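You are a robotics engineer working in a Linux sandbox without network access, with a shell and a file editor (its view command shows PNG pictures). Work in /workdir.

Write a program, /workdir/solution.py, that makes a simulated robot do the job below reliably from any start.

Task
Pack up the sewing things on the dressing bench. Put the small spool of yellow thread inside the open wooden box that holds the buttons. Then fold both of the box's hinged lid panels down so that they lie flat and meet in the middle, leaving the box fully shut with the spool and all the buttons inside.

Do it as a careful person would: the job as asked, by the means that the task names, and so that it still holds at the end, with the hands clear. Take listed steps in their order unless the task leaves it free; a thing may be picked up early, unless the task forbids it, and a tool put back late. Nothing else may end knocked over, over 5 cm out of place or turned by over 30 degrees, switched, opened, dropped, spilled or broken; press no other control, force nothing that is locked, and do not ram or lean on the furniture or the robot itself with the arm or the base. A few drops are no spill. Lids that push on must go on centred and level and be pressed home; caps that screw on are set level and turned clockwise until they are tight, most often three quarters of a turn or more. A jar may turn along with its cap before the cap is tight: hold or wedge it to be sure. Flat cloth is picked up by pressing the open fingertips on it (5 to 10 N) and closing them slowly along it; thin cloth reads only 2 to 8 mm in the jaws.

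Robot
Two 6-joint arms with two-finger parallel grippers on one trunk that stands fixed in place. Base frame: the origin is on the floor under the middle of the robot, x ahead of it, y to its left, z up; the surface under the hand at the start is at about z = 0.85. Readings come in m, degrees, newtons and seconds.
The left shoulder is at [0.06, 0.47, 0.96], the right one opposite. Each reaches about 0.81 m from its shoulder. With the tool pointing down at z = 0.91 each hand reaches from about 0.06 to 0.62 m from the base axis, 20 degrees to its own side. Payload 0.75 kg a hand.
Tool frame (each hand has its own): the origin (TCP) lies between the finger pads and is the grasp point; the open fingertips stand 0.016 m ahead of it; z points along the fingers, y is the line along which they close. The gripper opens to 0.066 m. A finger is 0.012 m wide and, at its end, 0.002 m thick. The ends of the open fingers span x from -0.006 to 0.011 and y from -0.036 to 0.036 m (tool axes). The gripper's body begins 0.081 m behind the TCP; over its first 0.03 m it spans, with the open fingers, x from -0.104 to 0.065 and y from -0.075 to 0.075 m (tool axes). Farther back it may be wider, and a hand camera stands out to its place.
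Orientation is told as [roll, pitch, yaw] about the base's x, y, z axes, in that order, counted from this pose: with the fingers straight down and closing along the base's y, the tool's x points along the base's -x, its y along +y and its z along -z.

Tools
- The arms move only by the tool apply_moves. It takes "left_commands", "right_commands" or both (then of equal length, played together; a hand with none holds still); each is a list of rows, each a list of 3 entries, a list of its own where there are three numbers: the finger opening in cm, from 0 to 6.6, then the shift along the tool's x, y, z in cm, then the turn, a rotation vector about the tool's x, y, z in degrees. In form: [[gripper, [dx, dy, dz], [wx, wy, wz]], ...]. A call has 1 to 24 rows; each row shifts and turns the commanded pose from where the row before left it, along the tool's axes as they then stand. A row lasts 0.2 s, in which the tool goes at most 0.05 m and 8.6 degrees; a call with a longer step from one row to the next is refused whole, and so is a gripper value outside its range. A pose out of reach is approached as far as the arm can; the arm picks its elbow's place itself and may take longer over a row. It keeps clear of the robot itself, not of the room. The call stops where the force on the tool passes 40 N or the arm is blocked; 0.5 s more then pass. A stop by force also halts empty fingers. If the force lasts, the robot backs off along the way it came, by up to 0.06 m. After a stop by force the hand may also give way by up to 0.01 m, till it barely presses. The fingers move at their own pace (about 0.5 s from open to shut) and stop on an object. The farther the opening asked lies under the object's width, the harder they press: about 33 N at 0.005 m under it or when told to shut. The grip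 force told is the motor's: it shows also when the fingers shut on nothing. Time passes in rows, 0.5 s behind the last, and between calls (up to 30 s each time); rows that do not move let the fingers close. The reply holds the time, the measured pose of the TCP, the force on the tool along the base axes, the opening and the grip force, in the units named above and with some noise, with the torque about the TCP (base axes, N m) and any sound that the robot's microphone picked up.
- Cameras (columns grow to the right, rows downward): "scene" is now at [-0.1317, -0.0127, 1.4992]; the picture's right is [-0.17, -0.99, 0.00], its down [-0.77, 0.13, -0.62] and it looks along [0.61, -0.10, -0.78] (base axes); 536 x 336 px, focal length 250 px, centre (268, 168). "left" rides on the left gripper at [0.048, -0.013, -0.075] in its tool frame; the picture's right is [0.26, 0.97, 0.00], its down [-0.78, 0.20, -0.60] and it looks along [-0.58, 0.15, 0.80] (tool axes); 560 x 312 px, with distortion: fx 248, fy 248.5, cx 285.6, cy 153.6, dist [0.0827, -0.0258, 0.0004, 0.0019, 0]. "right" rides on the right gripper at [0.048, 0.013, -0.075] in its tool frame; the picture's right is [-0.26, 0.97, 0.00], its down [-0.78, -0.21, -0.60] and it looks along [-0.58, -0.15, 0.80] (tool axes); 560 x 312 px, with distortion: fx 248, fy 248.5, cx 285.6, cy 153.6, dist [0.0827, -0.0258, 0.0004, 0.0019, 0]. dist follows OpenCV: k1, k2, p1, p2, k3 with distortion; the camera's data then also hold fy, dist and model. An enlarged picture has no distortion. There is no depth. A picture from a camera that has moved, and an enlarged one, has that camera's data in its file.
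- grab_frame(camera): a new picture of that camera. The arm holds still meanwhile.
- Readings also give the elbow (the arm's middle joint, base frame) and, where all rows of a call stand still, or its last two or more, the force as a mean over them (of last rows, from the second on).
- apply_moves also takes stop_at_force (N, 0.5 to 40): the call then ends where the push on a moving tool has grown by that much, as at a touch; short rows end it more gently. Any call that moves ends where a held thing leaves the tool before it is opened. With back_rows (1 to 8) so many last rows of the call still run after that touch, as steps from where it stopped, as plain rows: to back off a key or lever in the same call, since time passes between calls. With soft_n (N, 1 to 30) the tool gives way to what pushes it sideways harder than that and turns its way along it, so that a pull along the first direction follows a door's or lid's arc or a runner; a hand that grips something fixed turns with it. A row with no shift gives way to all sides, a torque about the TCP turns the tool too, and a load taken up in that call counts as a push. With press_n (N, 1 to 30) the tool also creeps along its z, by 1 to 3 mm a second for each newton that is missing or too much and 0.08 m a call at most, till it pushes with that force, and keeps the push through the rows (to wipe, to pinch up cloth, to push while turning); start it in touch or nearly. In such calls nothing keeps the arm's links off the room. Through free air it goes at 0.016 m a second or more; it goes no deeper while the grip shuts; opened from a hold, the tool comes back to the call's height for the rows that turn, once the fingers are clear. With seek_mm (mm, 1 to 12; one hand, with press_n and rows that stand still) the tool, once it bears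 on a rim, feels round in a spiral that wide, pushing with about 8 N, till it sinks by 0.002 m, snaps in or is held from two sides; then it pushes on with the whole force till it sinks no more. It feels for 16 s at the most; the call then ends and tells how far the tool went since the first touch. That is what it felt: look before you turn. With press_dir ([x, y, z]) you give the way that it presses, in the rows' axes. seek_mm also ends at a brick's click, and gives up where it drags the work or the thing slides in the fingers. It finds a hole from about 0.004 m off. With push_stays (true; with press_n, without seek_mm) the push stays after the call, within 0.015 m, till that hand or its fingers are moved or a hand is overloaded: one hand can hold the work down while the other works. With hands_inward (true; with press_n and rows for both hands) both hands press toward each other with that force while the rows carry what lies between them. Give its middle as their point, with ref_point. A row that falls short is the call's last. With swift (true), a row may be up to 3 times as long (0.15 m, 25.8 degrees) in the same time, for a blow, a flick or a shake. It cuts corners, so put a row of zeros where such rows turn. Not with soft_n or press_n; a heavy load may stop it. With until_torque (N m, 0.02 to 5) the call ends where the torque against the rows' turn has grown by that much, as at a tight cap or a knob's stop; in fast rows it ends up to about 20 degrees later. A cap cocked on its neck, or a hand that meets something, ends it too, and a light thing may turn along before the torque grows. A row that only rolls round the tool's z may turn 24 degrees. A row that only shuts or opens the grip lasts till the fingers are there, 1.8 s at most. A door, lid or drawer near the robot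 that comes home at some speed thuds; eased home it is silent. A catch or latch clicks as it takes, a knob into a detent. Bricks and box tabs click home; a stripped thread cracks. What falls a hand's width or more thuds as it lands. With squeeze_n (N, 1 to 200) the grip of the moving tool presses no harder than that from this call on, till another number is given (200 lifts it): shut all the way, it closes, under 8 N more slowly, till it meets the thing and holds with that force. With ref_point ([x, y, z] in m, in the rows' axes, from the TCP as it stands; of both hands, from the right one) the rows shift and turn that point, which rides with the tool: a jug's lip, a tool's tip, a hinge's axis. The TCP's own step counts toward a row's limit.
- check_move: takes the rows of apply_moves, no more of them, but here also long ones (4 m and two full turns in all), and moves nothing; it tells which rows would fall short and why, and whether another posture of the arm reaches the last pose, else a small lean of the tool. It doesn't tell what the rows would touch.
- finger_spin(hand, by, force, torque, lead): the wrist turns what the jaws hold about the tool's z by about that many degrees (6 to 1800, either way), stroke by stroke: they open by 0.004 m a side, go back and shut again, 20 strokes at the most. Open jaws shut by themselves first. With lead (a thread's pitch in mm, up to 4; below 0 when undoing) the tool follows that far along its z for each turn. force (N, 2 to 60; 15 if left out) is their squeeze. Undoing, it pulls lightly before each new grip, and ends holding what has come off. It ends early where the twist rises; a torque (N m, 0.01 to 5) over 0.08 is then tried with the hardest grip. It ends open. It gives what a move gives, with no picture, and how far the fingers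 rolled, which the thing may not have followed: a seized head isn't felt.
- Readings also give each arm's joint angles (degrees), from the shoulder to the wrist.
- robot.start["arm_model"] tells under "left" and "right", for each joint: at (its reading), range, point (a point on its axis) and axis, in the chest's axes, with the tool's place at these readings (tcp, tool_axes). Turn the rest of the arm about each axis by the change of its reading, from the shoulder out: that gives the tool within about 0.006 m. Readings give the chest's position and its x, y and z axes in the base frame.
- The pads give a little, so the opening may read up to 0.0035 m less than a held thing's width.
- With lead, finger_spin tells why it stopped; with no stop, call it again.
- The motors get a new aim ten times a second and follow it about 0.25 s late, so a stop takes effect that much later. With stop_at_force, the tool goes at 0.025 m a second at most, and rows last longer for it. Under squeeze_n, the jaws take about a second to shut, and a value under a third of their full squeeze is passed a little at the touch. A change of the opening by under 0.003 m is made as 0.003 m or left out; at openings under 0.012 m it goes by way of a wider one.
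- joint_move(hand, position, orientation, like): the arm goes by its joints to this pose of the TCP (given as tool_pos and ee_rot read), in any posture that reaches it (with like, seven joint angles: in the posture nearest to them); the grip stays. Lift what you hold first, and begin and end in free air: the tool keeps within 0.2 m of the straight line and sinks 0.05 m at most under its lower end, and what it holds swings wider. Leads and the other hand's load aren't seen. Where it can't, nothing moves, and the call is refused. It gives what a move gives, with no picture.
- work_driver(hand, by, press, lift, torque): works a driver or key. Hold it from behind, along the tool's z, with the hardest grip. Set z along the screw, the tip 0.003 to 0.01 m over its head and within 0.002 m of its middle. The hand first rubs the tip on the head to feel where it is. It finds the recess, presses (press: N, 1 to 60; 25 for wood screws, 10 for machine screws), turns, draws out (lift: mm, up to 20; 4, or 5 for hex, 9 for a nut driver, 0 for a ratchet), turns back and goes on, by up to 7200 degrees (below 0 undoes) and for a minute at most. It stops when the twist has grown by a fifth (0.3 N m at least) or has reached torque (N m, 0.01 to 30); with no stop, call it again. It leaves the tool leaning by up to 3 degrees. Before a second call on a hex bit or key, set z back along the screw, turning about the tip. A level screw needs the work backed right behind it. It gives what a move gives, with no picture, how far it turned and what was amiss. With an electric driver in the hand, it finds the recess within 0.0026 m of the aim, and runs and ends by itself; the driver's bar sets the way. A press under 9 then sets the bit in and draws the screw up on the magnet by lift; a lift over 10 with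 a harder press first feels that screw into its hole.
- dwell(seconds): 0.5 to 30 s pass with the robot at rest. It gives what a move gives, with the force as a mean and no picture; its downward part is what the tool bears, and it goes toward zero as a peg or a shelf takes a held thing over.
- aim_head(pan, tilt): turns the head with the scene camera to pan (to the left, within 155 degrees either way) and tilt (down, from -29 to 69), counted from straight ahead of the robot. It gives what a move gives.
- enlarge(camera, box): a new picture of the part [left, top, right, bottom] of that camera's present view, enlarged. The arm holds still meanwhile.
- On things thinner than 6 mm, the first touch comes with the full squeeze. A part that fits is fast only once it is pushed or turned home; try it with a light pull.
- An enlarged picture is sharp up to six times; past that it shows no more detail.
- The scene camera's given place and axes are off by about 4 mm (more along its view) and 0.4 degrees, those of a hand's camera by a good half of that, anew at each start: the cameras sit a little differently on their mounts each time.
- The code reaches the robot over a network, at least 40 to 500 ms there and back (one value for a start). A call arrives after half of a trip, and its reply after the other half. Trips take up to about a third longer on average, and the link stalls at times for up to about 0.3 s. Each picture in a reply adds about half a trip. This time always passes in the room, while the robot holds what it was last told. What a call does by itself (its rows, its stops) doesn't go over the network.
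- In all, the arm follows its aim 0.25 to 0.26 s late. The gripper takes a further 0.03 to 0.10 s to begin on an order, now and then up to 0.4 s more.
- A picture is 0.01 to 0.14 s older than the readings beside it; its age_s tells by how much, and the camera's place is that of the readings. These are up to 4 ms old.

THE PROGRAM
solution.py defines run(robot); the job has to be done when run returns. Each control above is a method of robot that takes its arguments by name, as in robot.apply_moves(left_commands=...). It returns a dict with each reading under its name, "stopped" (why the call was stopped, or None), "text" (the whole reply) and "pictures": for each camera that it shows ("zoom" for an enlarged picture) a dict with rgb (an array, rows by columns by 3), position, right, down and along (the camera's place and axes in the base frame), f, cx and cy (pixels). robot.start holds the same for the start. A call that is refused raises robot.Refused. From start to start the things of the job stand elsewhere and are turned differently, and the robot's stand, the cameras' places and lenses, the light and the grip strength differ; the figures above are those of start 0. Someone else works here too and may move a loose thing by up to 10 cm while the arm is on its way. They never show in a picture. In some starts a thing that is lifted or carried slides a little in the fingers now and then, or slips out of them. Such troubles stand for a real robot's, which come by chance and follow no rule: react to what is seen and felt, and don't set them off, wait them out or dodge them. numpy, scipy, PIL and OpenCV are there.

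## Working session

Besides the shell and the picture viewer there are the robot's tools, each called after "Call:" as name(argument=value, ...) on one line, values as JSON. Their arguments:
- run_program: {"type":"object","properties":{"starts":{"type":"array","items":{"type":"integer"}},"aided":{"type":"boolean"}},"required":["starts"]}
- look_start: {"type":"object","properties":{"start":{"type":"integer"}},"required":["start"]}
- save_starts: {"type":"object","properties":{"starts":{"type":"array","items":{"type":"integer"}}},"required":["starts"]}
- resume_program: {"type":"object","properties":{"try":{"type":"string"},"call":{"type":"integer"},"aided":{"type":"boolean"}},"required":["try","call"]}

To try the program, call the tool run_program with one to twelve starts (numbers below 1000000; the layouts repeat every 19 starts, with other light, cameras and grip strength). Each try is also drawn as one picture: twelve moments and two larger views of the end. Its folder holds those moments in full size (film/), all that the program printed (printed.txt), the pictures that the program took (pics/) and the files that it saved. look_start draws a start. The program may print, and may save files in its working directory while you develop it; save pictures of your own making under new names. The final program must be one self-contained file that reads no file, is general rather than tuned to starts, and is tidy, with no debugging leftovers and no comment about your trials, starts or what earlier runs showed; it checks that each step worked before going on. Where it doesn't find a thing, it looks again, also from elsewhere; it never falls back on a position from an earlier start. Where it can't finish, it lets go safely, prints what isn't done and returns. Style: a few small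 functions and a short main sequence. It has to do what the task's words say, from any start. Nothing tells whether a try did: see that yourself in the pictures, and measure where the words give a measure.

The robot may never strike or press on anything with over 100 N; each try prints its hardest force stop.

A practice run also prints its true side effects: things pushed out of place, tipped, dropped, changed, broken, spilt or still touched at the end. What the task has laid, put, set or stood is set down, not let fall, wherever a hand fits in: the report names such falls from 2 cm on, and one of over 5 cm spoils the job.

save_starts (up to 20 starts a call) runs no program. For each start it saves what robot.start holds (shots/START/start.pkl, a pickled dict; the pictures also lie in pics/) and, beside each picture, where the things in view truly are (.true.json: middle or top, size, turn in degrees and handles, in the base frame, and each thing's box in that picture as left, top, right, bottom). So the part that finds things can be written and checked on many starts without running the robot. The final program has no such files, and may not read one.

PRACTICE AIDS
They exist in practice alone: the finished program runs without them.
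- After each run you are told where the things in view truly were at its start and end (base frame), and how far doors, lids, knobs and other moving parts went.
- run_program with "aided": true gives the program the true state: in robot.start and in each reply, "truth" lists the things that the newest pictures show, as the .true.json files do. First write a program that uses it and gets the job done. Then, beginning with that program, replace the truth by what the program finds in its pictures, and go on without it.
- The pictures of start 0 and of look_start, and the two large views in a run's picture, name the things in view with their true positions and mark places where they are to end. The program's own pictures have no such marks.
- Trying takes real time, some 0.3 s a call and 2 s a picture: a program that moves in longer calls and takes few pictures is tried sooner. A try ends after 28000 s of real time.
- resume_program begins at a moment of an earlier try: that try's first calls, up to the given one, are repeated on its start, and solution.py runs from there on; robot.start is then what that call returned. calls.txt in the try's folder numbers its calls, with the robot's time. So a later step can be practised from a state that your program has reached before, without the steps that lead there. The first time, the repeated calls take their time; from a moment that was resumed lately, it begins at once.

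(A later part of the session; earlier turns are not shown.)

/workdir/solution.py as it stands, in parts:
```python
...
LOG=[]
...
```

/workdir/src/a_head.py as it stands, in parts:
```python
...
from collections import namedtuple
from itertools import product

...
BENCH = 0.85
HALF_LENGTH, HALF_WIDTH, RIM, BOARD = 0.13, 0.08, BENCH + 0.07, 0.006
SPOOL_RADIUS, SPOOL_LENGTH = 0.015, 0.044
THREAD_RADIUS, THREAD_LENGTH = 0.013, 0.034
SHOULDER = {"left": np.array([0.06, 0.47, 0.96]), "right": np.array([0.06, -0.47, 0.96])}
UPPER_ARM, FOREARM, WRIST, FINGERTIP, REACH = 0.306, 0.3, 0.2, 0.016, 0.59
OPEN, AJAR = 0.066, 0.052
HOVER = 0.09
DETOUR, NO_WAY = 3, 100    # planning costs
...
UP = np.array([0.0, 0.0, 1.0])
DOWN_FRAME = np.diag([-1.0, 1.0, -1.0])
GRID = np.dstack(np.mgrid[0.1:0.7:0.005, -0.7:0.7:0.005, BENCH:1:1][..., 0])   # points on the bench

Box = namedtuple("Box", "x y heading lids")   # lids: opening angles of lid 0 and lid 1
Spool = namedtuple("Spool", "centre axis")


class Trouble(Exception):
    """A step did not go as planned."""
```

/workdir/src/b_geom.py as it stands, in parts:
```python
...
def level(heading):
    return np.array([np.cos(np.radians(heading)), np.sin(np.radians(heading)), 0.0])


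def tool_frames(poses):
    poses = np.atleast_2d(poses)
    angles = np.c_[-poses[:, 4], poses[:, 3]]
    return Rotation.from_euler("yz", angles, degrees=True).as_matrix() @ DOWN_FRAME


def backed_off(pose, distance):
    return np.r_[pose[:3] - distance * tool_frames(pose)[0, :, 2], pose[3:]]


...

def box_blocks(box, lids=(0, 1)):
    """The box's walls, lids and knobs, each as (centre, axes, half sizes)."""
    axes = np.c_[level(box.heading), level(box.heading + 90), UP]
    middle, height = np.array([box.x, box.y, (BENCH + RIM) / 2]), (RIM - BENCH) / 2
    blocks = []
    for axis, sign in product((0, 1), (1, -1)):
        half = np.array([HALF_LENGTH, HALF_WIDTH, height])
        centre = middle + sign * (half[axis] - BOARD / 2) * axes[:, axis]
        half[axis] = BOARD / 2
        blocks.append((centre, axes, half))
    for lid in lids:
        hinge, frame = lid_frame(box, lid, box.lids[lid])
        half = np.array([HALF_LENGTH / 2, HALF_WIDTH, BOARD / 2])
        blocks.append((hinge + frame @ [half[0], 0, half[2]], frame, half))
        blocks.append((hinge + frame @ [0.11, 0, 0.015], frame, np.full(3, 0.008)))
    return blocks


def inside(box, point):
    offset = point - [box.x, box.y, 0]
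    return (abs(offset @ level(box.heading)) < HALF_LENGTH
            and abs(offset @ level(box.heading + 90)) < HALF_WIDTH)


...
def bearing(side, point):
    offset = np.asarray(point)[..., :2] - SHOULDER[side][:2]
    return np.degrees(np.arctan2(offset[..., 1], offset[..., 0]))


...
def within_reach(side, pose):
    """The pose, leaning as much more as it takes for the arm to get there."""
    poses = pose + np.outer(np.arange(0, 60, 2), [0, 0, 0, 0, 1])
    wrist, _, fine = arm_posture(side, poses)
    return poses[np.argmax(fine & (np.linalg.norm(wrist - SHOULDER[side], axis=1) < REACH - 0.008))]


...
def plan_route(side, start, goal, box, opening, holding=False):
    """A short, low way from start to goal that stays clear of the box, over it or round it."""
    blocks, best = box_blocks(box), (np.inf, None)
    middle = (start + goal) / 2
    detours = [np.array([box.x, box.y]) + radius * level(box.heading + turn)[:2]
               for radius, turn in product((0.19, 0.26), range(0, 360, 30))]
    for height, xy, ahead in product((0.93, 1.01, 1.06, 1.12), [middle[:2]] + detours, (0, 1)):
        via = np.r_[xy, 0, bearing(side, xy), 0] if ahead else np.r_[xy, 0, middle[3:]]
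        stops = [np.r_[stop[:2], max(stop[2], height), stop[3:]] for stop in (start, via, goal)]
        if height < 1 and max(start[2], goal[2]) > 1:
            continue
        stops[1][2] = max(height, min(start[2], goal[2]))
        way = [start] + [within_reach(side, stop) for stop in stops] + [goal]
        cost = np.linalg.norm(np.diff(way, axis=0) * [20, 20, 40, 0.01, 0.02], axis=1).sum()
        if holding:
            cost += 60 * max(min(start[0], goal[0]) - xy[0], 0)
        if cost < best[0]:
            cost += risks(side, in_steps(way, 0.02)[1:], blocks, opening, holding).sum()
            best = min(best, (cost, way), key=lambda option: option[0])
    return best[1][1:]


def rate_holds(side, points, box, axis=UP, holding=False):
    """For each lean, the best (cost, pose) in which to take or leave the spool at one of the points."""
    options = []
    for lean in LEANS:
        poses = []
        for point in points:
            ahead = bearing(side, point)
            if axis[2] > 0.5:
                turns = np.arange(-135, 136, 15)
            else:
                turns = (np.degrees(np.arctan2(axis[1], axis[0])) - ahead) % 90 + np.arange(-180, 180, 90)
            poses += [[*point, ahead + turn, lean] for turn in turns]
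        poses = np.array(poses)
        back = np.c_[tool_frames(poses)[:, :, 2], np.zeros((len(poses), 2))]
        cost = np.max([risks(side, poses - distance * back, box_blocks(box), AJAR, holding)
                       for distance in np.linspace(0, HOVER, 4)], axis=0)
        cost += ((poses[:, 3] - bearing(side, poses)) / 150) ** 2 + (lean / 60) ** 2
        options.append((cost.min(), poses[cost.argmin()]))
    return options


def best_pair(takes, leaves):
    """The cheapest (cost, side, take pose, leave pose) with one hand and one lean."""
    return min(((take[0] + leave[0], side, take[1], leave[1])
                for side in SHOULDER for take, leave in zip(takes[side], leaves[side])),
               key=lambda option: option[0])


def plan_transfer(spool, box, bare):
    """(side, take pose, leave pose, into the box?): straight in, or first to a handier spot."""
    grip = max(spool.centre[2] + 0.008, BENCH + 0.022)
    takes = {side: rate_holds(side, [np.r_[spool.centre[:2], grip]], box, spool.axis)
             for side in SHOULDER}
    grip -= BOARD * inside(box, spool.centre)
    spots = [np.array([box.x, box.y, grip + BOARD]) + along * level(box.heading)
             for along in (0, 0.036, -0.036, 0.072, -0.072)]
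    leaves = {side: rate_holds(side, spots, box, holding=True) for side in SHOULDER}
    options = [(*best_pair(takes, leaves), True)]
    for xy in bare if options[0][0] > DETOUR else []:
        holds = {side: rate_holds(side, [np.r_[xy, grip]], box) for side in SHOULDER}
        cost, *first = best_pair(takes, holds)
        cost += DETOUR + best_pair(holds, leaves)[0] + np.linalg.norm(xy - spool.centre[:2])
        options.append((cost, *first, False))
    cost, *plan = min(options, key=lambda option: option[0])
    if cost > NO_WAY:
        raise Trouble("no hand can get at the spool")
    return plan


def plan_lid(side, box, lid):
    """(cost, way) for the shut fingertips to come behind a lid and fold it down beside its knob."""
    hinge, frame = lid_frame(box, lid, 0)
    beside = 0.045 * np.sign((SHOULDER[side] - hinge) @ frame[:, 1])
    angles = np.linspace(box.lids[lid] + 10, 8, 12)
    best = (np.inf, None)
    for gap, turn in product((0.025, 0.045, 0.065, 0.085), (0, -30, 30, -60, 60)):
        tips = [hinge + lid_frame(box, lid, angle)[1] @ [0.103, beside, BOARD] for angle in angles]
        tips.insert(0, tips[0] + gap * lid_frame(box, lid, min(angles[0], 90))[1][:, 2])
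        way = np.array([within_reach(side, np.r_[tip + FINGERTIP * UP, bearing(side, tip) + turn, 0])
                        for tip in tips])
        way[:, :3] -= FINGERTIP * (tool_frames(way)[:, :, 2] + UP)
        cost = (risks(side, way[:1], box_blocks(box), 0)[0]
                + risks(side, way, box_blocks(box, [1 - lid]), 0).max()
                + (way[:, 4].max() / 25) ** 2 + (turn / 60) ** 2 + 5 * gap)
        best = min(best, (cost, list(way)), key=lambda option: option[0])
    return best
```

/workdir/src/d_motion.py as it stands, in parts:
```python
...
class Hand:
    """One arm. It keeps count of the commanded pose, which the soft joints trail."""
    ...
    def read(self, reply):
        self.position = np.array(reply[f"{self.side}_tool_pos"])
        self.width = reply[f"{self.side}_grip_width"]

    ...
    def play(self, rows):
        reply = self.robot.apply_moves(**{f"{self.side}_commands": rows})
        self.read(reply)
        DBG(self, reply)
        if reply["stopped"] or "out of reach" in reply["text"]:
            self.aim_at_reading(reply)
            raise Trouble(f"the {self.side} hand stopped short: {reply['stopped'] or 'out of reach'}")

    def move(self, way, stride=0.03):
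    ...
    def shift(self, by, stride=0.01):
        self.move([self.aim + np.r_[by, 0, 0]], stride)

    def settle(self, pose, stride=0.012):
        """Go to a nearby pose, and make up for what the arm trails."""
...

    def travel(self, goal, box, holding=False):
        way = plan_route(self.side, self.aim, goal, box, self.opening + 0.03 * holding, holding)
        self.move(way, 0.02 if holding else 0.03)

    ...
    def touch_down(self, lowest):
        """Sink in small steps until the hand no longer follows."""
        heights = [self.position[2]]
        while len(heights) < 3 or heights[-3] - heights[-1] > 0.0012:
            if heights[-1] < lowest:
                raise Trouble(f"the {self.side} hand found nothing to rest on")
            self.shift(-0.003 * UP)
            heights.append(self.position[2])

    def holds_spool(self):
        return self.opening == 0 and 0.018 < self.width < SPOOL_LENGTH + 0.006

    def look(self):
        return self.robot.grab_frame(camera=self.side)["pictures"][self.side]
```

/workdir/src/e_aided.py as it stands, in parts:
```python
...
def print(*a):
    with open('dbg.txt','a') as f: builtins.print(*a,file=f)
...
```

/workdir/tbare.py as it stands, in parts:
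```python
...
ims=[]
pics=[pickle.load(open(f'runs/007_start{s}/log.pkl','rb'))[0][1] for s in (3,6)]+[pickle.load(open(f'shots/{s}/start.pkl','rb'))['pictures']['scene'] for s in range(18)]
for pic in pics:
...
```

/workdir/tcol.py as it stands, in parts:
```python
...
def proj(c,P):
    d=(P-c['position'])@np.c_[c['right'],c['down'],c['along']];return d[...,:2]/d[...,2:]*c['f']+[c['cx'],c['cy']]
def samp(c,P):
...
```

View /workdir/pics/a.png

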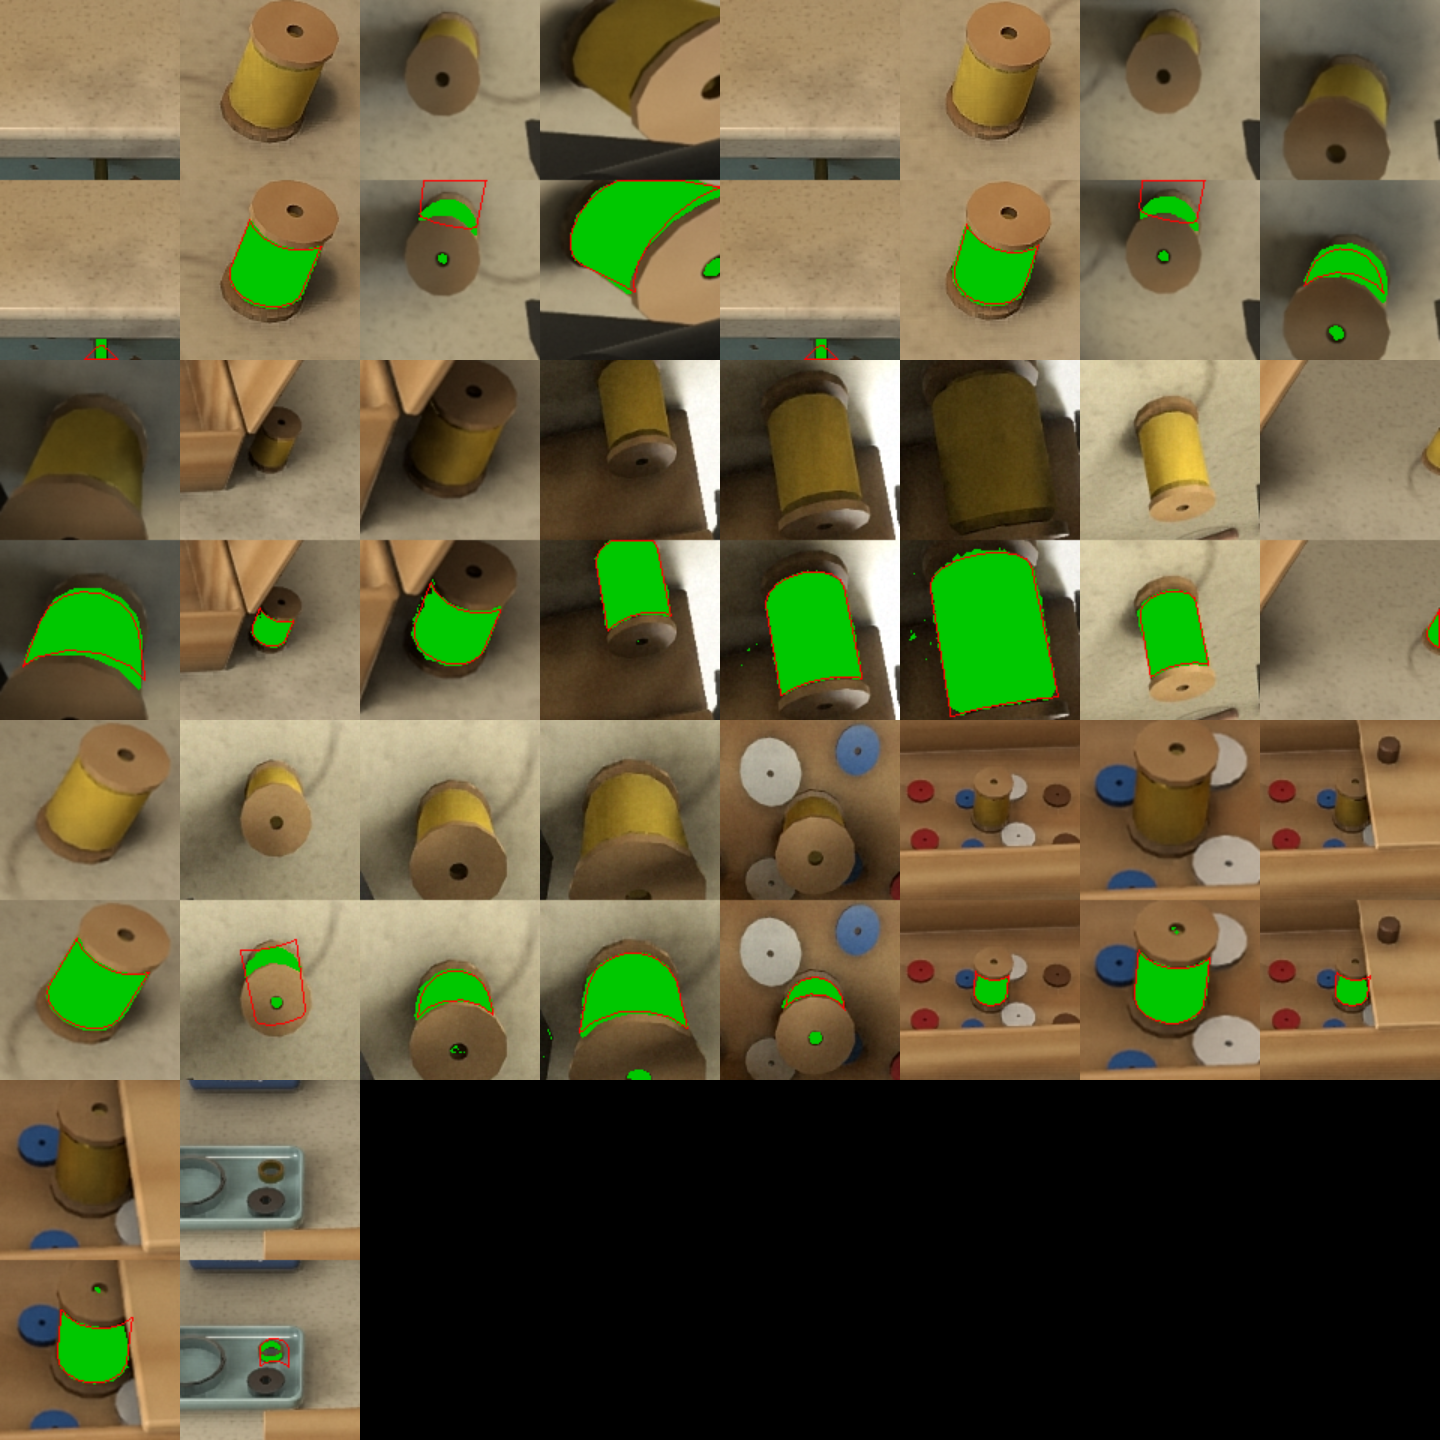

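```bash
cd /workdir && cat > src/c_vision.py <<'EOF'

# ---------------------------------------------------------------- seeing

class View:
    """A picture's camera, and its colours as logarithms: red to green, blue to green, and green."""

    def __init__(self, picture):
        self.origin = picture["position"]
        self.axes = np.c_[picture["right"], picture["down"], picture["along"]]
        self.focal = np.array([picture["f"], picture.get("fy", picture["f"])])
        self.centre = np.array([picture["cx"], picture["cy"]]) - 0.5
        self.radial = picture.get("dist", (0, 0))[:2]
        logs = np.log(cv2.GaussianBlur(picture["rgb"].astype(np.float32), (0, 0), 0.7) + 4)
        self.colour = np.dstack([logs[..., 0] - logs[..., 1], logs[..., 2] - logs[..., 1], logs[..., 1]])
        self.size = np.array(logs.shape[1::-1])

    def pixels(self, points):
        local = (points - self.origin) @ self.axes
        flat = local[..., :2] / np.maximum(local[..., 2:], 0.01)
        square = np.minimum(np.sum(flat ** 2, axis=-1, keepdims=True), 2)
        return self.centre + self.focal * flat * (1 + self.radial[0] * square + self.radial[1] * square ** 2)

    def point_at(self, pixel, height):
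        flat = (pixel - self.centre) / self.focal
        ray = self.axes @ np.r_[flat / (1 + self.radial[0] * 0.7 * flat @ flat), 1]
        return self.origin + ray * (height - self.origin[2]) / min(ray[2], -0.01)

    def colours_at(self, points):
        columns, rows = np.moveaxis(self.pixels(points).astype(np.float32), -1, 0)
        return cv2.remap(self.colour, columns, rows, cv2.INTER_LINEAR)

    def outline(self, solids, hiders=()):
        """The pixels that show the convex solids, less those that show the hiders."""
        mask = np.zeros(self.size[::-1], np.uint8)
        for value, group in ((1, solids), (0, hiders)):
            for points in group:
                corners = np.clip(self.pixels(points), -2000, 2000) * 16
                cv2.fillConvexPoly(mask, cv2.convexHull(corners.astype(np.int32)), value, shift=4)
        return mask


def grab(robot, camera):
    return View(robot.grab_frame(camera=camera)["pictures"][camera])


def close_up(robot, camera, view, point, radius):
    half = view.focal[0] * radius / np.linalg.norm(point - view.origin) * view.size / view.size[1]
    half = np.clip(half, view.size / 12, view.size / 2)
    middle = np.clip(view.pixels(point), half, view.size - half)
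    frame = [int(edge) for edge in (*(middle - half), *(middle + half))]
    return View(robot.enlarge(camera=camera, box=frame)["pictures"]["zoom"])


def patches(mask):
    """The mask's connected patches, largest first, each as (pixels, area, middle)."""
    _, labels, stats, middles = cv2.connectedComponentsWithStats(mask.astype(np.uint8))
    for label in 1 + np.argsort(-stats[1:, cv2.CC_STAT_AREA])[:40]:
        yield labels == label, stats[label, cv2.CC_STAT_AREA], middles[label]


def overlap_with(evidence):
    """A measure, 0 to 1, of how a drawn shape covers the evidence (+1 for, -1 against, 0 unknown)."""
    both = np.dstack([np.maximum(evidence, 0), np.maximum(-evidence, 0)]).astype(np.float32)
    total = both[..., 0].sum()

    def overlap(mask):
        support, against = np.array(cv2.mean(both, mask)[:2]) * cv2.countNonZero(mask)
        return support / (total + against + 1)
    return overlap


def climb(score, values, steps, rounds):
    """(score, values) at the nearest peak, by ever finer steps."""
    best = score(values)
    for scale in 0.5 ** np.arange(rounds):
        for _ in range(12):
            before = best
            for step in scale * np.vstack([steps, -steps]):
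                trial = score(values + step)
                if trial > best:
                    values, best = values + step, trial
            if best == before:
                break
    return best, values


def bench_colour(view):
    """The commonest colour along the front of the bench."""
    colours = view.colours_at(GRID[(GRID[:, 0, 0] > 0.28) & (GRID[:, 0, 0] < 0.46)]).reshape(-1, 3)
    colours = colours[colours[:, 2] > np.percentile(colours[:, 2], 90) - 0.6]
    middle = np.median(colours, axis=0)
    for radius in (0.15, 0.1, 0.07):
        offsets = np.linalg.norm((colours - middle)[:, :2], axis=1)
        middle = np.median(colours[offsets <= offsets.min() + radius], axis=0)
    return middle


def bare_spots(view, bench):
    """Rows of (x, y, free radius) along the middle of the bench's bare strip."""
    colours = (view.colours_at(GRID) - bench).astype(np.float32)
    plain = cv2.morphologyEx(colours[..., 2], cv2.MORPH_GRADIENT, np.ones((3, 3))) < 0.2
    bare = plain & (np.linalg.norm(colours[..., :2], axis=-1) < 0.15) & (np.abs(colours[..., 2]) < 0.7)
    bare = cv2.morphologyEx(bare.astype(np.uint8), cv2.MORPH_CLOSE, np.ones((2, 2)))
    room = GRID_STEP * cv2.distanceTransform(np.pad(bare, 1), cv2.DIST_L2, 5)[1:-1, 1:-1]
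    spots = np.array([[*GRID[row, column, :2], room[row, column]]
                      for column, row in enumerate(room.argmax(axis=0))])[::8]
    return spots[spots[:, 2] > 0.055]


def wood_evidence(view, bench):
    """+1 where the picture shows wood, 0 where an arm may hide it, else -1."""
    red, blue, light = np.moveaxis(view.colour - bench, -1, 0)
    warmth = 0.7 * red - 0.7 * blue
    wood = np.clip((warmth - 0.16) / 0.06, -1, 1)
    wood[np.abs(red + 0.6 * blue) > 0.25] = -1
    return np.where((light < -1.6) | (warmth < -0.12), 0, wood)


def box_outline(view, box):
    solids = [centre + CORNERS * half @ axes.T for centre, axes, half in box_blocks(box)]
    return view.outline([np.vstack(solids[:4]), *solids[4:]])


def fit_box(view, bench, guesses):
    """(overlap, box) for the place and heading, near one of the guesses, that best fit the wood."""
    near = view.outline([[guesses[0].x, guesses[0].y, RIM + 0.03] + CORNERS * [0.24, 0.24, 0.11]])
    overlap = overlap_with(wood_evidence(view, bench) * near)

    def score(values):
        return overlap(box_outline(view, Box(*values, guesses[0].lids)))
    steps = np.diag([0.016, 0.016, 6])
    rough = max((climb(score, np.array(guess[:3]), steps, 1) for guess in guesses), key=first)
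    best, values = climb(score, rough[1], steps / 2, 4)
    return best, Box(*values, guesses[0].lids)


def thread_patches(view):
    """The yellow patches that could be the spool by their size, each as (pixels, place on the bench)."""
    red, blue, light = np.moveaxis(view.colour, -1, 0)
    yellow = (-blue - 2 * red > 0.22) & (red > 0) & (blue < -0.5) & (light > 2.9)
    for patch, area, middle in patches(yellow):
        point = view.point_at(middle, BENCH + SPOOL_RADIUS)
        area *= ((point - view.origin) @ view.axes[:, 2] / view.focal[0]) ** 2
        if 3e-5 < area < 2.5e-3:
            yield patch, point


def thread_outline(view, spool):
    """The part of the thread that the spool's near flange leaves in sight."""
    axis = spool.axis * np.sign((view.origin - spool.centre) @ spool.axis)
    turns = np.radians(np.arange(0, 360, 20))
    ring = np.c_[np.cos(turns), np.sin(turns)] @ np.linalg.svd(axis[None])[2][1:]

    def drum(radius, *ends):
        return np.vstack([spool.centre + radius * ring + end * axis for end in ends])
    return view.outline([drum(THREAD_RADIUS, -THREAD_LENGTH / 2, THREAD_LENGTH / 2)],
                        [drum(SPOOL_RADIUS, THREAD_LENGTH / 2, SPOOL_LENGTH / 2)])


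def fit_spool(view, patch, point, ground):
    """(overlap, spool) for the standing or lying spool whose thread best fits the patch."""
    overlap = overlap_with(np.where(patch, 1, -1))
    ray = point - view.origin
    steps = np.diag([0, 0, 0, 0.15, 0.15, 0.15])
    steps[:3, :3] = np.linalg.svd(ray[None])[2] * [[0.008], [0.003], [0.003]]

    def spool(values):
        return Spool(values[:3], values[3:] / np.linalg.norm(values[3:]))

    def rest(axis):
        return ground + (SPOOL_LENGTH / 2 if abs(axis[2]) > 0.7 else SPOOL_RADIUS)

    def score(values):
        centre, axis = spool(values)
        tilt = min(abs(axis[2]), np.linalg.norm(axis[:2]))
        doubt = ((centre[2] - rest(axis)) / 0.008) ** 2 + (tilt / 0.1) ** 2
        return overlap(thread_outline(view, Spool(centre, axis))) - 0.02 * doubt

    def first_guess(axis):
        centre = np.r_[point[:2], rest(axis)]
        for _ in range(3):
            for _, _, middle in islice(patches(thread_outline(view, Spool(centre, axis))), 1):
                centre = centre + point - view.point_at(middle, point[2])
        return np.r_[centre, axis]
    lying = max((climb(score, first_guess(level(turn)), steps, 1) for turn in range(0, 180, 30)), key=first)
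    best, values = max((climb(score, start, steps, 4) for start in (first_guess(UP), lying[1])), key=first)
    centre, axis = spool(values)
    return best, Spool(centre, UP if abs(axis[2]) > 0.7 else level(heading_of(axis)))
EOF
python3 - <<'EOF'
import re
p='/workdir/src/a_head.py';s=open(p).read()
s=s.replace("from itertools import product","from itertools import islice, product\nfrom operator import itemgetter")
s=s.replace("GRID = np.dstack(np.mgrid[0.1:0.7:0.005, -0.7:0.7:0.005, BENCH:1:1][..., 0])   # points on the bench",
"CORNERS = np.array(list(product((-1, 1), repeat=3)))\nGRID_STEP = 0.005\nGRID = np.dstack(np.mgrid[0.1:0.6:GRID_STEP, -0.7:0.7:GRID_STEP, BENCH:1:1][..., 0])   # points on the bench")
s=s.replace('Spool = namedtuple("Spool", "centre axis")\n','Spool = namedtuple("Spool", "centre axis")\nfirst = itemgetter(0)\n')
open(p,'w').write(s)
p='/workdir/src/b_geom.py';s=open(p).read()
s=s.replace("def tool_frames(poses):","def heading_of(vectors):\n    return np.degrees(np.arctan2(vectors[..., 1], vectors[..., 0]))\n\n\ndef tool_frames(poses):")
s=s.replace("""    offset = np.asarray(point)[..., :2] - SHOULDER[side][:2]
    return np.degrees(np.arctan2(offset[..., 1], offset[..., 0]))""","""    return heading_of(point[..., :2] - SHOULDER[side][:2])""")
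s=s.replace("(np.degrees(np.arctan2(axis[1], axis[0])) - ahead)","(heading_of(axis) - ahead)")
s=s.replace("key=lambda option: option[0]","key=first")
s=s.replace("cost, *first = best_pair(takes, holds)","cost, *relay = best_pair(takes, holds)").replace("options.append((cost, *first, False))","options.append((cost, *relay, False))")
open(p,'w').write(s)
EOF
cat > tsp.py <<'EOF'
import sys,time,pickle,glob
exec(''.join(open(f'src/{f}.py').read() for f in('a_head','b_geom','c_vision')))
np.set_printoptions(precision=1,suppress=True,linewidth=200)
ims=[]
for s in (3,6):
  for i,(c,p,T) in enumerate(pickle.load(open(f'runs/007_start{s}/log.pkl','rb'))):
    if 'thread spool' not in T or c=='scene' or (s==3 and i>12): continue
    t=T['thread spool'];v=View(p);P=np.array(t['centre']);t0=time.time()
    ms=list(thread_patches(v))
    if not ms: print(s,i,c,'none');continue
    near=[m for m in ms if np.linalg.norm(m[1]-P)<0.04]
    if not near: continue
    o,sp=fit_spool(v,*near[0],P[2]-0.022)
    print(s,i,c,len(ms),round(o,2),(sp.centre-P)*1e3,sp.axis,round(time.time()-t0,2))
EOF
python3 tsp.py
```

```text
3 2 zoom 1 0.97 [-5.6  5.8  2.6] [0. 0. 1.] 0.09
3 3 right 1 0.89 [-8.9  0.4  0.7] [0. 0. 1.] 0.13
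3 4 right 2 0.91 [-1.7 -1.8  9.1] [0. 0. 1.] 0.12
3 7 zoom 1 0.96 [-5.2  5.3  3.8] [0. 0. 1.] 0.1
3 8 right 2 0.82 [-9.2 -2.9 -4.2] [0. 0. 1.] 0.12
3 9 right 1 0.87 [-6.2 -8.2 11.4] [0. 0. 1.] 0.12
3 10 right 1 0.94 [ -2.8 -10.3   8. ] [0. 0. 1.] 0.11
3 12 right none
6 1 zoom 3 0.93 [ 7.4  2.1 -0.9] [0. 0. 1.] 0.07
6 2 zoom 1 0.94 [ 7.   2.  -0.8] [0. 0. 1.] 0.07
6 3 right 6 0.96 [-6.7 -6.8  4.1] [0. 0. 1.] 0.08
6 4 right 11 0.97 [-5.9 -3.   2.9] [0. 0. 1.] 0.08
6 5 right 15 0.96 [-5.4  2.2  0.9] [0. 0. 1.] 0.12
6 7 right 3 0.93 [ 6.2  3.4 10.8] [0. 0. 1.] 0.08
6 9 zoom 3 0.87 [6.8 4.7 2.4] [0. 0. 1.] 0.08
6 10 zoom 1 0.96 [6.5 3.3 1.8] [0. 0. 1.] 0.08
6 11 right 1 0.84 [ 3.1 -3.5  3.8] [0. 0. 1.] 0.09
6 12 right 1 0.92 [ 1.1 -1.5  7.4] [0. 0. 1.] 0.1
6 13 right 1 0.94 [1.  0.6 6.2] [0. 0. 1.] 0.11
6 15 right 2 0.9 [ 4.8 -2.1  3.9] [0. 0. 1.] 0.11
6 17 zoom 3 0.89 [ 9.9  3.7 -2.6] [0. 0. 1.] 0.1
6 18 zoom 1 0.96 [6.  3.7 0.8] [0. 0. 1.] 0.08
6 21 zoom 3 0.84 [11.3  3.6 -3.9] [0. 0. 1.] 0.1
6 22 zoom 1 0.93 [ 7.1  3.7 -0.5] [0. 0. 1.] 0.08
6 26 zoom none
```

```bash
cd /workdir && python3 - <<'EOF'
import pickle,numpy as np
Z=np.array([[*pickle.load(open(f'shots/{s}/start.pkl','rb'))[f'{k}_tool_pos'],*pickle.load(open(f'shots/{s}/start.pkl','rb'))[f'{k}_ee_rot']] for s in range(57) for k in('left','right')])
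print(Z[::2].min(0),Z[::2].max(0));print(Z[1::2].min(0),Z[1::2].max(0))
EOF
cat >> src/c_vision.py <<'EOF'


class Scene:
    """What the robot knows of the box, the bench and the spool, and how it looks for them."""

    def __init__(self, robot):
        self.robot = robot
        self.box = self.spots = self.bench = None
        self.sighting = None    # where a hand last saw the spool, if not where it was expected
        self.dropped = False    # whether the spool was lifted and not set down again

    def survey(self):
        """Find the box and the bare bench, turning the head if need be."""
        heading, lids = self.box[2:] if self.box else (90, (LID_OPEN, LID_OPEN))
        for pan, tilt in ((0, 52), (-25, 48), (25, 48), (0, 62)):
            self.robot.aim_head(pan=pan, tilt=tilt)
            view = grab(self.robot, "scene")
            self.bench = bench_colour(view)
            wood = cv2.erode(np.uint8(wood_evidence(view, self.bench) > 0), np.ones((3, 3)))
            wood &= view.outline([[0.36, 0, RIM] + CORNERS * [0.26, 0.55, 0.07]])
            for _, _, middle in islice(patches(wood), 2):
                point = view.point_at(middle, RIM)
                guesses = [Box(*point[:2], heading + turn, lids) for turn in range(-80, 90, 20)]
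                zoom = close_up(self.robot, "scene", view, point, 0.24)
                overlap, box = fit_box(zoom, self.bench, [fit_box(view, self.bench, guesses)[1]])
                DBG("box", overlap, box)
                if overlap > 0.7:
                    self.box, self.spots = box, bare_spots(view, self.bench)
                    return zoom
        raise Trouble("the box is not to be seen")

    def check_box(self):
        """Make sure that the box still stands where it stood."""
        view, box = grab(self.robot, "scene"), self.box
        guesses = [box._replace(x=box.x + x, y=box.y + y) for x, y in product((0, 0.06, -0.06), repeat=2)]
        overlap, seen = fit_box(view, self.bench, guesses)
        before = overlap_with(wood_near(view, self.bench, box))(box_outline(view, box))
        DBG("check", overlap, before, seen)
        if overlap > max(before + 0.1, 0.6) and np.hypot(seen.x - box.x, seen.y - box.y) > 0.02:
            self.box = seen
            raise Trouble("the box has been moved")

    def raised_lid(self, view):
        """The lid that the picture shows to be up, though it was folded down; else None."""
        overlap = overlap_with(wood_near(view, self.bench, self.box))
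        best, lid = max((overlap(box_outline(view, with_lid(self.box, lid, angle))), lid)
                        for lid, angle in product((0, 1), (15, 30, 60, LID_OPEN)))
        DBG("raised", best, overlap(box_outline(view, self.box)))
        return lid if best > overlap(box_outline(view, self.box)) + 0.02 else None

    def spot_spool(self, camera):
        """The spool, if this camera shows it."""
        view = grab(self.robot, camera)
        front = min(self.spots[:, 0] - self.spots[:, 2], default=0.15)
        points = [point for _, point in thread_patches(view) if front < point[0] < 0.72 and abs(point[1]) < 0.8]
        for point in points[:6]:
            near = np.linalg.norm(point - view.origin) < 0.25
            zoom = view if near else close_up(self.robot, camera, view, point, 0.06)
            ground = BENCH + BOARD * inside(self.box, point)
            for patch, place in thread_patches(zoom):
                if np.linalg.norm(place - point) < 0.02:
                    overlap, spool = fit_spool(zoom, patch, place, ground)
                    DBG("spool", camera, overlap, spool)
                    if overlap > 0.7:
                        return spool
                    break
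        return None
EOF
python3 - <<'EOF'
p='/workdir/src/c_vision.py';s=open(p).read()
s=s.replace('''def box_outline(view, box):''','''def wood_near(view, bench, box):
    return wood_evidence(view, bench) * view.outline([[box.x, box.y, RIM + 0.03] + CORNERS * [0.24, 0.24, 0.11]])


def box_outline(view, box):''')
s=s.replace('''    near = view.outline([[guesses[0].x, guesses[0].y, RIM + 0.03] + CORNERS * [0.24, 0.24, 0.11]])
    overlap = overlap_with(wood_evidence(view, bench) * near)
''','''    overlap = overlap_with(wood_near(view, bench, guesses[0]))
''')
s=s.replace("room.argmax(axis=0))])[::8]\n    return spots[spots[:, 2] > 0.055]","room.argmax(axis=0))])[::8]\n    return spots[(spots[:, 2] > 0.055) & (np.abs(spots[:, 1]) < 0.5)]")
open(p,'w').write(s)
p='/workdir/src/a_head.py';s=open(p).read()
s=s.replace("OPEN, AJAR = 0.066, 0.052\n","LID_OPEN = 100\nOPEN, AJAR = 0.066, 0.052\n")
open(p,'w').write(s)
p='/workdir/src/b_geom.py';s=open(p).read()
s=s.replace('''def box_blocks(box''','''def with_lid(box, lid, angle):
    return box._replace(lids=(box.lids[0], angle) if lid else (angle, box.lids[1]))


def box_blocks(box''')
a=s.index("def plan_transfer");b=s.index("def plan_lid")
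s=s[:a]+'''def plan_transfer(spool, box, bare):
    """(side, take pose, leave pose): straight into the box, or first to a handier bare spot."""
    grip = max(spool.centre[2] + 0.008, BENCH + 0.022)
    takes = {side: rate_holds(side, [np.r_[spool.centre[:2], grip]], box, spool.axis)
             for side in SHOULDER}
    grip -= BOARD * inside(box, spool.centre)
    spots = [np.array([box.x, box.y, grip + BOARD]) + along * level(box.heading)
             for along in (0, 0.036, -0.036, 0.072, -0.072)]
    leaves = {side: rate_holds(side, spots, box, holding=True) for side in SHOULDER}
    options = [best_pair(takes, leaves)]
    for xy in bare[:, :2] if options[0][0] > DETOUR else []:
        holds = {side: rate_holds(side, [np.r_[xy, grip]], box) for side in SHOULDER}
        cost, *relay = best_pair(takes, holds)
        cost += DETOUR + best_pair(holds, leaves)[0] + np.linalg.norm(xy - spool.centre[:2])
        options.append((cost, *relay))
    cost, *plan = min(options, key=first)
    if cost > NO_WAY:
        raise Trouble("no hand can get at the spool")
    return plan


'''+s[b:]+'''

def plan_lids(box):
    """(side, lid, way) for the open lid that is best folded first."""
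    options = []
    for lid in np.flatnonzero(box.lids):
        later = [plan_lid(side, with_lid(box, lid, 0), 1 - lid)[0] if box.lids[1 - lid] else 0 for side in SHOULDER]
        for side in SHOULDER:
            cost, way = plan_lid(side, box, lid)
            options.append((cost + min(later), side, lid, way))
    return min(options, key=first)[1:]


def lookouts(box):
    """(side, pose) from which a hand's camera sees into the box or behind it."""
    middle = np.array([box.x, box.y, 0])
    for share, side in product((1, 0.4), ("right", "left")):
        point = SHOULDER[side] + 0.42 * level(share * bearing(side, middle))
        heading = bearing(side, middle) if share == 1 else heading_of(middle + [0.1, 0, 0] - point)
        yield side, within_reach(side, np.r_[point[:2], 1.11, heading, 0])
'''
open(p,'w').write(s)
p='/workdir/src/d_motion.py';s=open(p).read()
s=s.replace("        DBG(self, reply)\n","        DBG(self)\n")
s=s[:s.index("\n    def look(self)")]
s=s.replace("self.shift(-0.003 * UP)","self.shift(-0.003 * UP, 0.0011)")
open(p,'w').write(s)
EOF
cat > src/f_main.py <<'EOF'


# ---------------------------------------------------------------- the job

def find_spool(scene, hands):
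    """Look from the head, then with each hand from above the bench."""
    spool, scene.sighting = scene.sighting or scene.spot_spool("scene"), None
    for side, pose in lookouts(scene.box):
        if spool:
            break
        hands[side].travel(pose, scene.box)
        spool = scene.spot_spool(side)
        hands[side].travel(hands[side].home, scene.box)
    if not spool:
        raise Trouble("the spool is not to be seen")
    return spool


def take_spool(scene, hand, pose, spool):
    """Come at the spool under the eye of the hand's camera, grip it and lift it."""
    hand.grip(AJAR)
    hand.travel(backed_off(pose, HOVER), scene.box)
    offset = np.zeros(5)
    for distance in (0.05, 0):
        hand.settle(backed_off(pose + offset, distance))
        seen = scene.spot_spool(hand.side)
        if not seen or np.linalg.norm(seen.centre - spool.centre) > 0.025 or abs(seen.axis @ spool.axis) < 0.9:
            scene.sighting = seen
            raise Trouble("the spool is not where it was seen")
        offset[:3] = np.clip(seen.centre - spool.centre, [-1, -1, -0.004], [1, 1, 0.008])
    if np.linalg.norm((pose + offset)[:3] - hand.position) > 0.003:
        hand.settle(pose + offset)
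    hand.grip(0)
    scene.dropped = hand.holds_spool()
    if scene.dropped:
        hand.move([backed_off(pose + offset, HOVER)], 0.012)
    if not hand.holds_spool():
        raise Trouble("the fingers missed the spool")


def leave_spool(scene, hand, pose):
    """Carry the spool to the pose, and let go only once it rests there."""
    hand.travel(backed_off(pose, HOVER), scene.box)
    scene.check_box()
    hand.settle(backed_off(pose, 0.04))
    if not hand.holds_spool():
        raise Trouble("the spool has slipped from the fingers")
    hand.move([hand.aim + pose - backed_off(pose, 0.04) + [0, 0, 0.014, 0, 0]], 0.008)
    hand.set_down(pose[2] - 0.02)
    DBG("set down", hand.position - pose[:3])
    scene.dropped = False
    hand.move([backed_off(pose, HOVER)], 0.012)


def pack_spool(scene, hands):
    """One go at the spool. True once it has been set down in the box and is seen there."""
    scene.survey()
    spool = find_spool(scene, hands)
    dropped, scene.dropped = scene.dropped, False
    if inside(scene.box, spool.centre) and not dropped:
        return True
    side, take, leave = plan_transfer(spool, scene.box, scene.spots)
    DBG("plan", side, take, leave)
    try:
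        take_spool(scene, hands[side], take, spool)
        leave_spool(scene, hands[side], leave)
    finally:
        if hands[side].holds_spool():
            leave_spool(scene, hands[side], take)
    spool = scene.spot_spool(side)
    return spool is not None and inside(scene.box, spool.centre)


def fold_lid(scene, hand, lid, way):
    """Push the lid over with the shut fingertips, and ease it down until it lies on the rim."""
    hand.grip(0)
    hand.travel(way[0], scene.box)
    scene.check_box()
    hand.move(way[1:], 0.012)
    flat = RIM + BOARD + FINGERTIP * np.cos(np.radians(way[-1][4]))
    hand.touch_down(flat - 0.02)
    height = hand.position[2] - flat
    DBG("lid down", height)
    hand.move([backed_off(way[-1], 0.06)], 0.02)
    if height > 0.012:
        raise Trouble("a lid does not go down flat")
    scene.box = with_lid(scene.box, lid, 0)


def shut_box(scene, hands):
    """One go at a lid. True once both have been felt to lie flat and are seen to."""
    view = scene.survey()
    if not any(scene.box.lids):
        lid = scene.raised_lid(view)
        if lid is None:
            return True
        scene.box = with_lid(scene.box, lid, LID_OPEN)
    side, lid, way = plan_lids(scene.box)
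    DBG("lid", side, lid)
    fold_lid(scene, hands[side], lid, way)
    return False


def clear_hands(scene, hands):
    for hand in hands.values():
        for _ in range(3):
            with suppress(Trouble):
                hand.withdraw(scene.box)
                break


def keep_at(step, tries, scene, hands):
    """Repeat a step, each time with the hands out of the way, until it reports success."""
    for _ in range(tries):
        try:
            if step(scene, hands):
                return True
        except (Trouble, scene.robot.Refused) as trouble:
            print(f"Starting over: {trouble}.")
        finally:
            clear_hands(scene, hands)
    return False


def run(robot):
    scene, hands = Scene(robot), {side: Hand(robot, side) for side in SHOULDER}
    clear_hands(scene, hands)
    if not keep_at(pack_spool, 10, scene, hands):
        print("Not done: the spool is not in the box, and the lids are left open.")
    elif not keep_at(shut_box, 7, scene, hands):
        print("Not done: the spool is in the box, but the lids do not both lie flat.")
    else:
        print("Done: the spool is in the box and both lids are shut.")
EOF
python3 - <<'EOF'
p='/workdir/src/d_motion.py';s=open(p).read()
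s=s.replace('''    def travel(self, goal, box, holding=False):
        way =''','''    def travel(self, goal, box):
        holding = self.holds_spool()
        way =''')
s=s.replace('''    def holds_spool(self):''','''    def set_down(self, lowest):
        self.touch_down(lowest)
        self.shift(0.003 * UP)
        self.grip(AJAR)

    def withdraw(self, box):
        """Set down whatever is held, back away from the work and go home."""
        if self.holds_spool():
            self.set_down(BENCH)
        if self.aim[2] < RIM:
            self.move([backed_off(self.aim, 0.06)], 0.015)
        if box is None:
            self.move([self.home])
        elif not np.allclose(self.aim, self.home):
            self.travel(self.home, box)

    def holds_spool(self):''')
open(p,'w').write(s)
p='/workdir/src/a_head.py';s=open(p).read()
s=s.replace("from itertools","from contextlib import suppress\nfrom itertools")
open(p,'w').write(s)
EOF
cat > src/z_debug.py <<'EOF'


import pickle, builtins
LAST={};LOG=[]
def dbg(*a):
    with open('dbg.txt','a') as f: builtins.print(*a,file=f)
def DBG(*a):
    r=LAST['r']
    if isinstance(a[0],Hand):
        h=a[0]
        ex=[l for l in r['text'].splitlines() if not l.startswith(('left_','right_','clock','chest','head','left joints','right joints'))]
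        dbg('   ',r['clock'],h.side[0],h.aim.round(3),'lag',((h.position-h.aim[:3])*1e3).round(0),'w',h.width,'F',r[h.side+'_contact_force'],ex or '')
        return
    T=LAST.get('T',{});x=''
    if a[0]=='spool' and 'thread spool' in T: t=T['thread spool'];x=('err',((a[3].centre-t['centre'])*1e3).round(0),'tilt',t['tilt'],t['yaw'])
    if a[0] in('box','check') and 'button box' in T: t=T['button box'];b=a[-1];x=('err',np.round([(b.x-t['centre'][0])*1e3,(b.y-t['centre'][1])*1e3,(b.heading-t['yaw']+90)%180-90],1))
    f=lambda v: round(float(v),3) if isinstance(v,(float,np.floating)) else (np.round(np.r_[v[:3],v[3]].astype(float),3) if isinstance(v,Box) else np.round(np.r_[v[0],v[1]],3) if isinstance(v,Spool) else v.round(3) if isinstance(v,np.ndarray) else v)
    dbg(r['clock'],f'#{len(LOG)-1}',*map(f,a),*x)
def print(*a):
    builtins.print(round(LAST['r']['clock']),*a);dbg('PRINT',*a)
class Spy:
    def __init__(s,robot): s.r=robot;s.start=robot.start;s.Refused=robot.Refused;LAST['r']=robot.start
    def __getattr__(s,name):
        def call(**k):
            r=getattr(s.r,name)(**k);LAST['r']=r
            if name in('grab_frame','enlarge'):
                LAST['T']={t['name']:t for t in r.get('truth',[])}
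                c=k['camera'];p=dict(r['pictures']['zoom' if name=='enlarge' else c]);LOG.append((c+('+' if name=='enlarge' else ''),p,LAST['T']))
            return r
        return call
_run=run
def run(robot):
    np.set_printoptions(suppress=True,linewidth=200)
    try: _run(Spy(robot))
    finally: pickle.dump(LOG,open('log.pkl','wb'))
EOF
cat > build.sh <<'EOF'
#!/bin/sh
cd /workdir/src
if [ "$1" = final ]; then cat a_head.py b_geom.py c_vision.py d_motion.py f_main.py | grep -v '^ *DBG(' > ../solution.py
else cat a_head.py b_geom.py c_vision.py d_motion.py f_main.py z_debug.py $1 > ../solution.py; fi
python3 -m py_compile ../solution.py; wc -l ../solution.py
EOF
chmod +x build.sh; ./build.sh; python3 -m pyflakes solution.py 2>/dev/null | head
```

```text
[ 0.2574  0.0524  1.1269 -0.1     0.2    -0.2   ] [0.397  0.4707 1.1725 0.7    0.5    0.1   ]
[ 0.2568 -0.4701  1.1308 -0.7     0.1    -0.3   ] [ 0.3811 -0.0509  1.19    0.1     0.6     0.2   ]
792 ../solution.py
```

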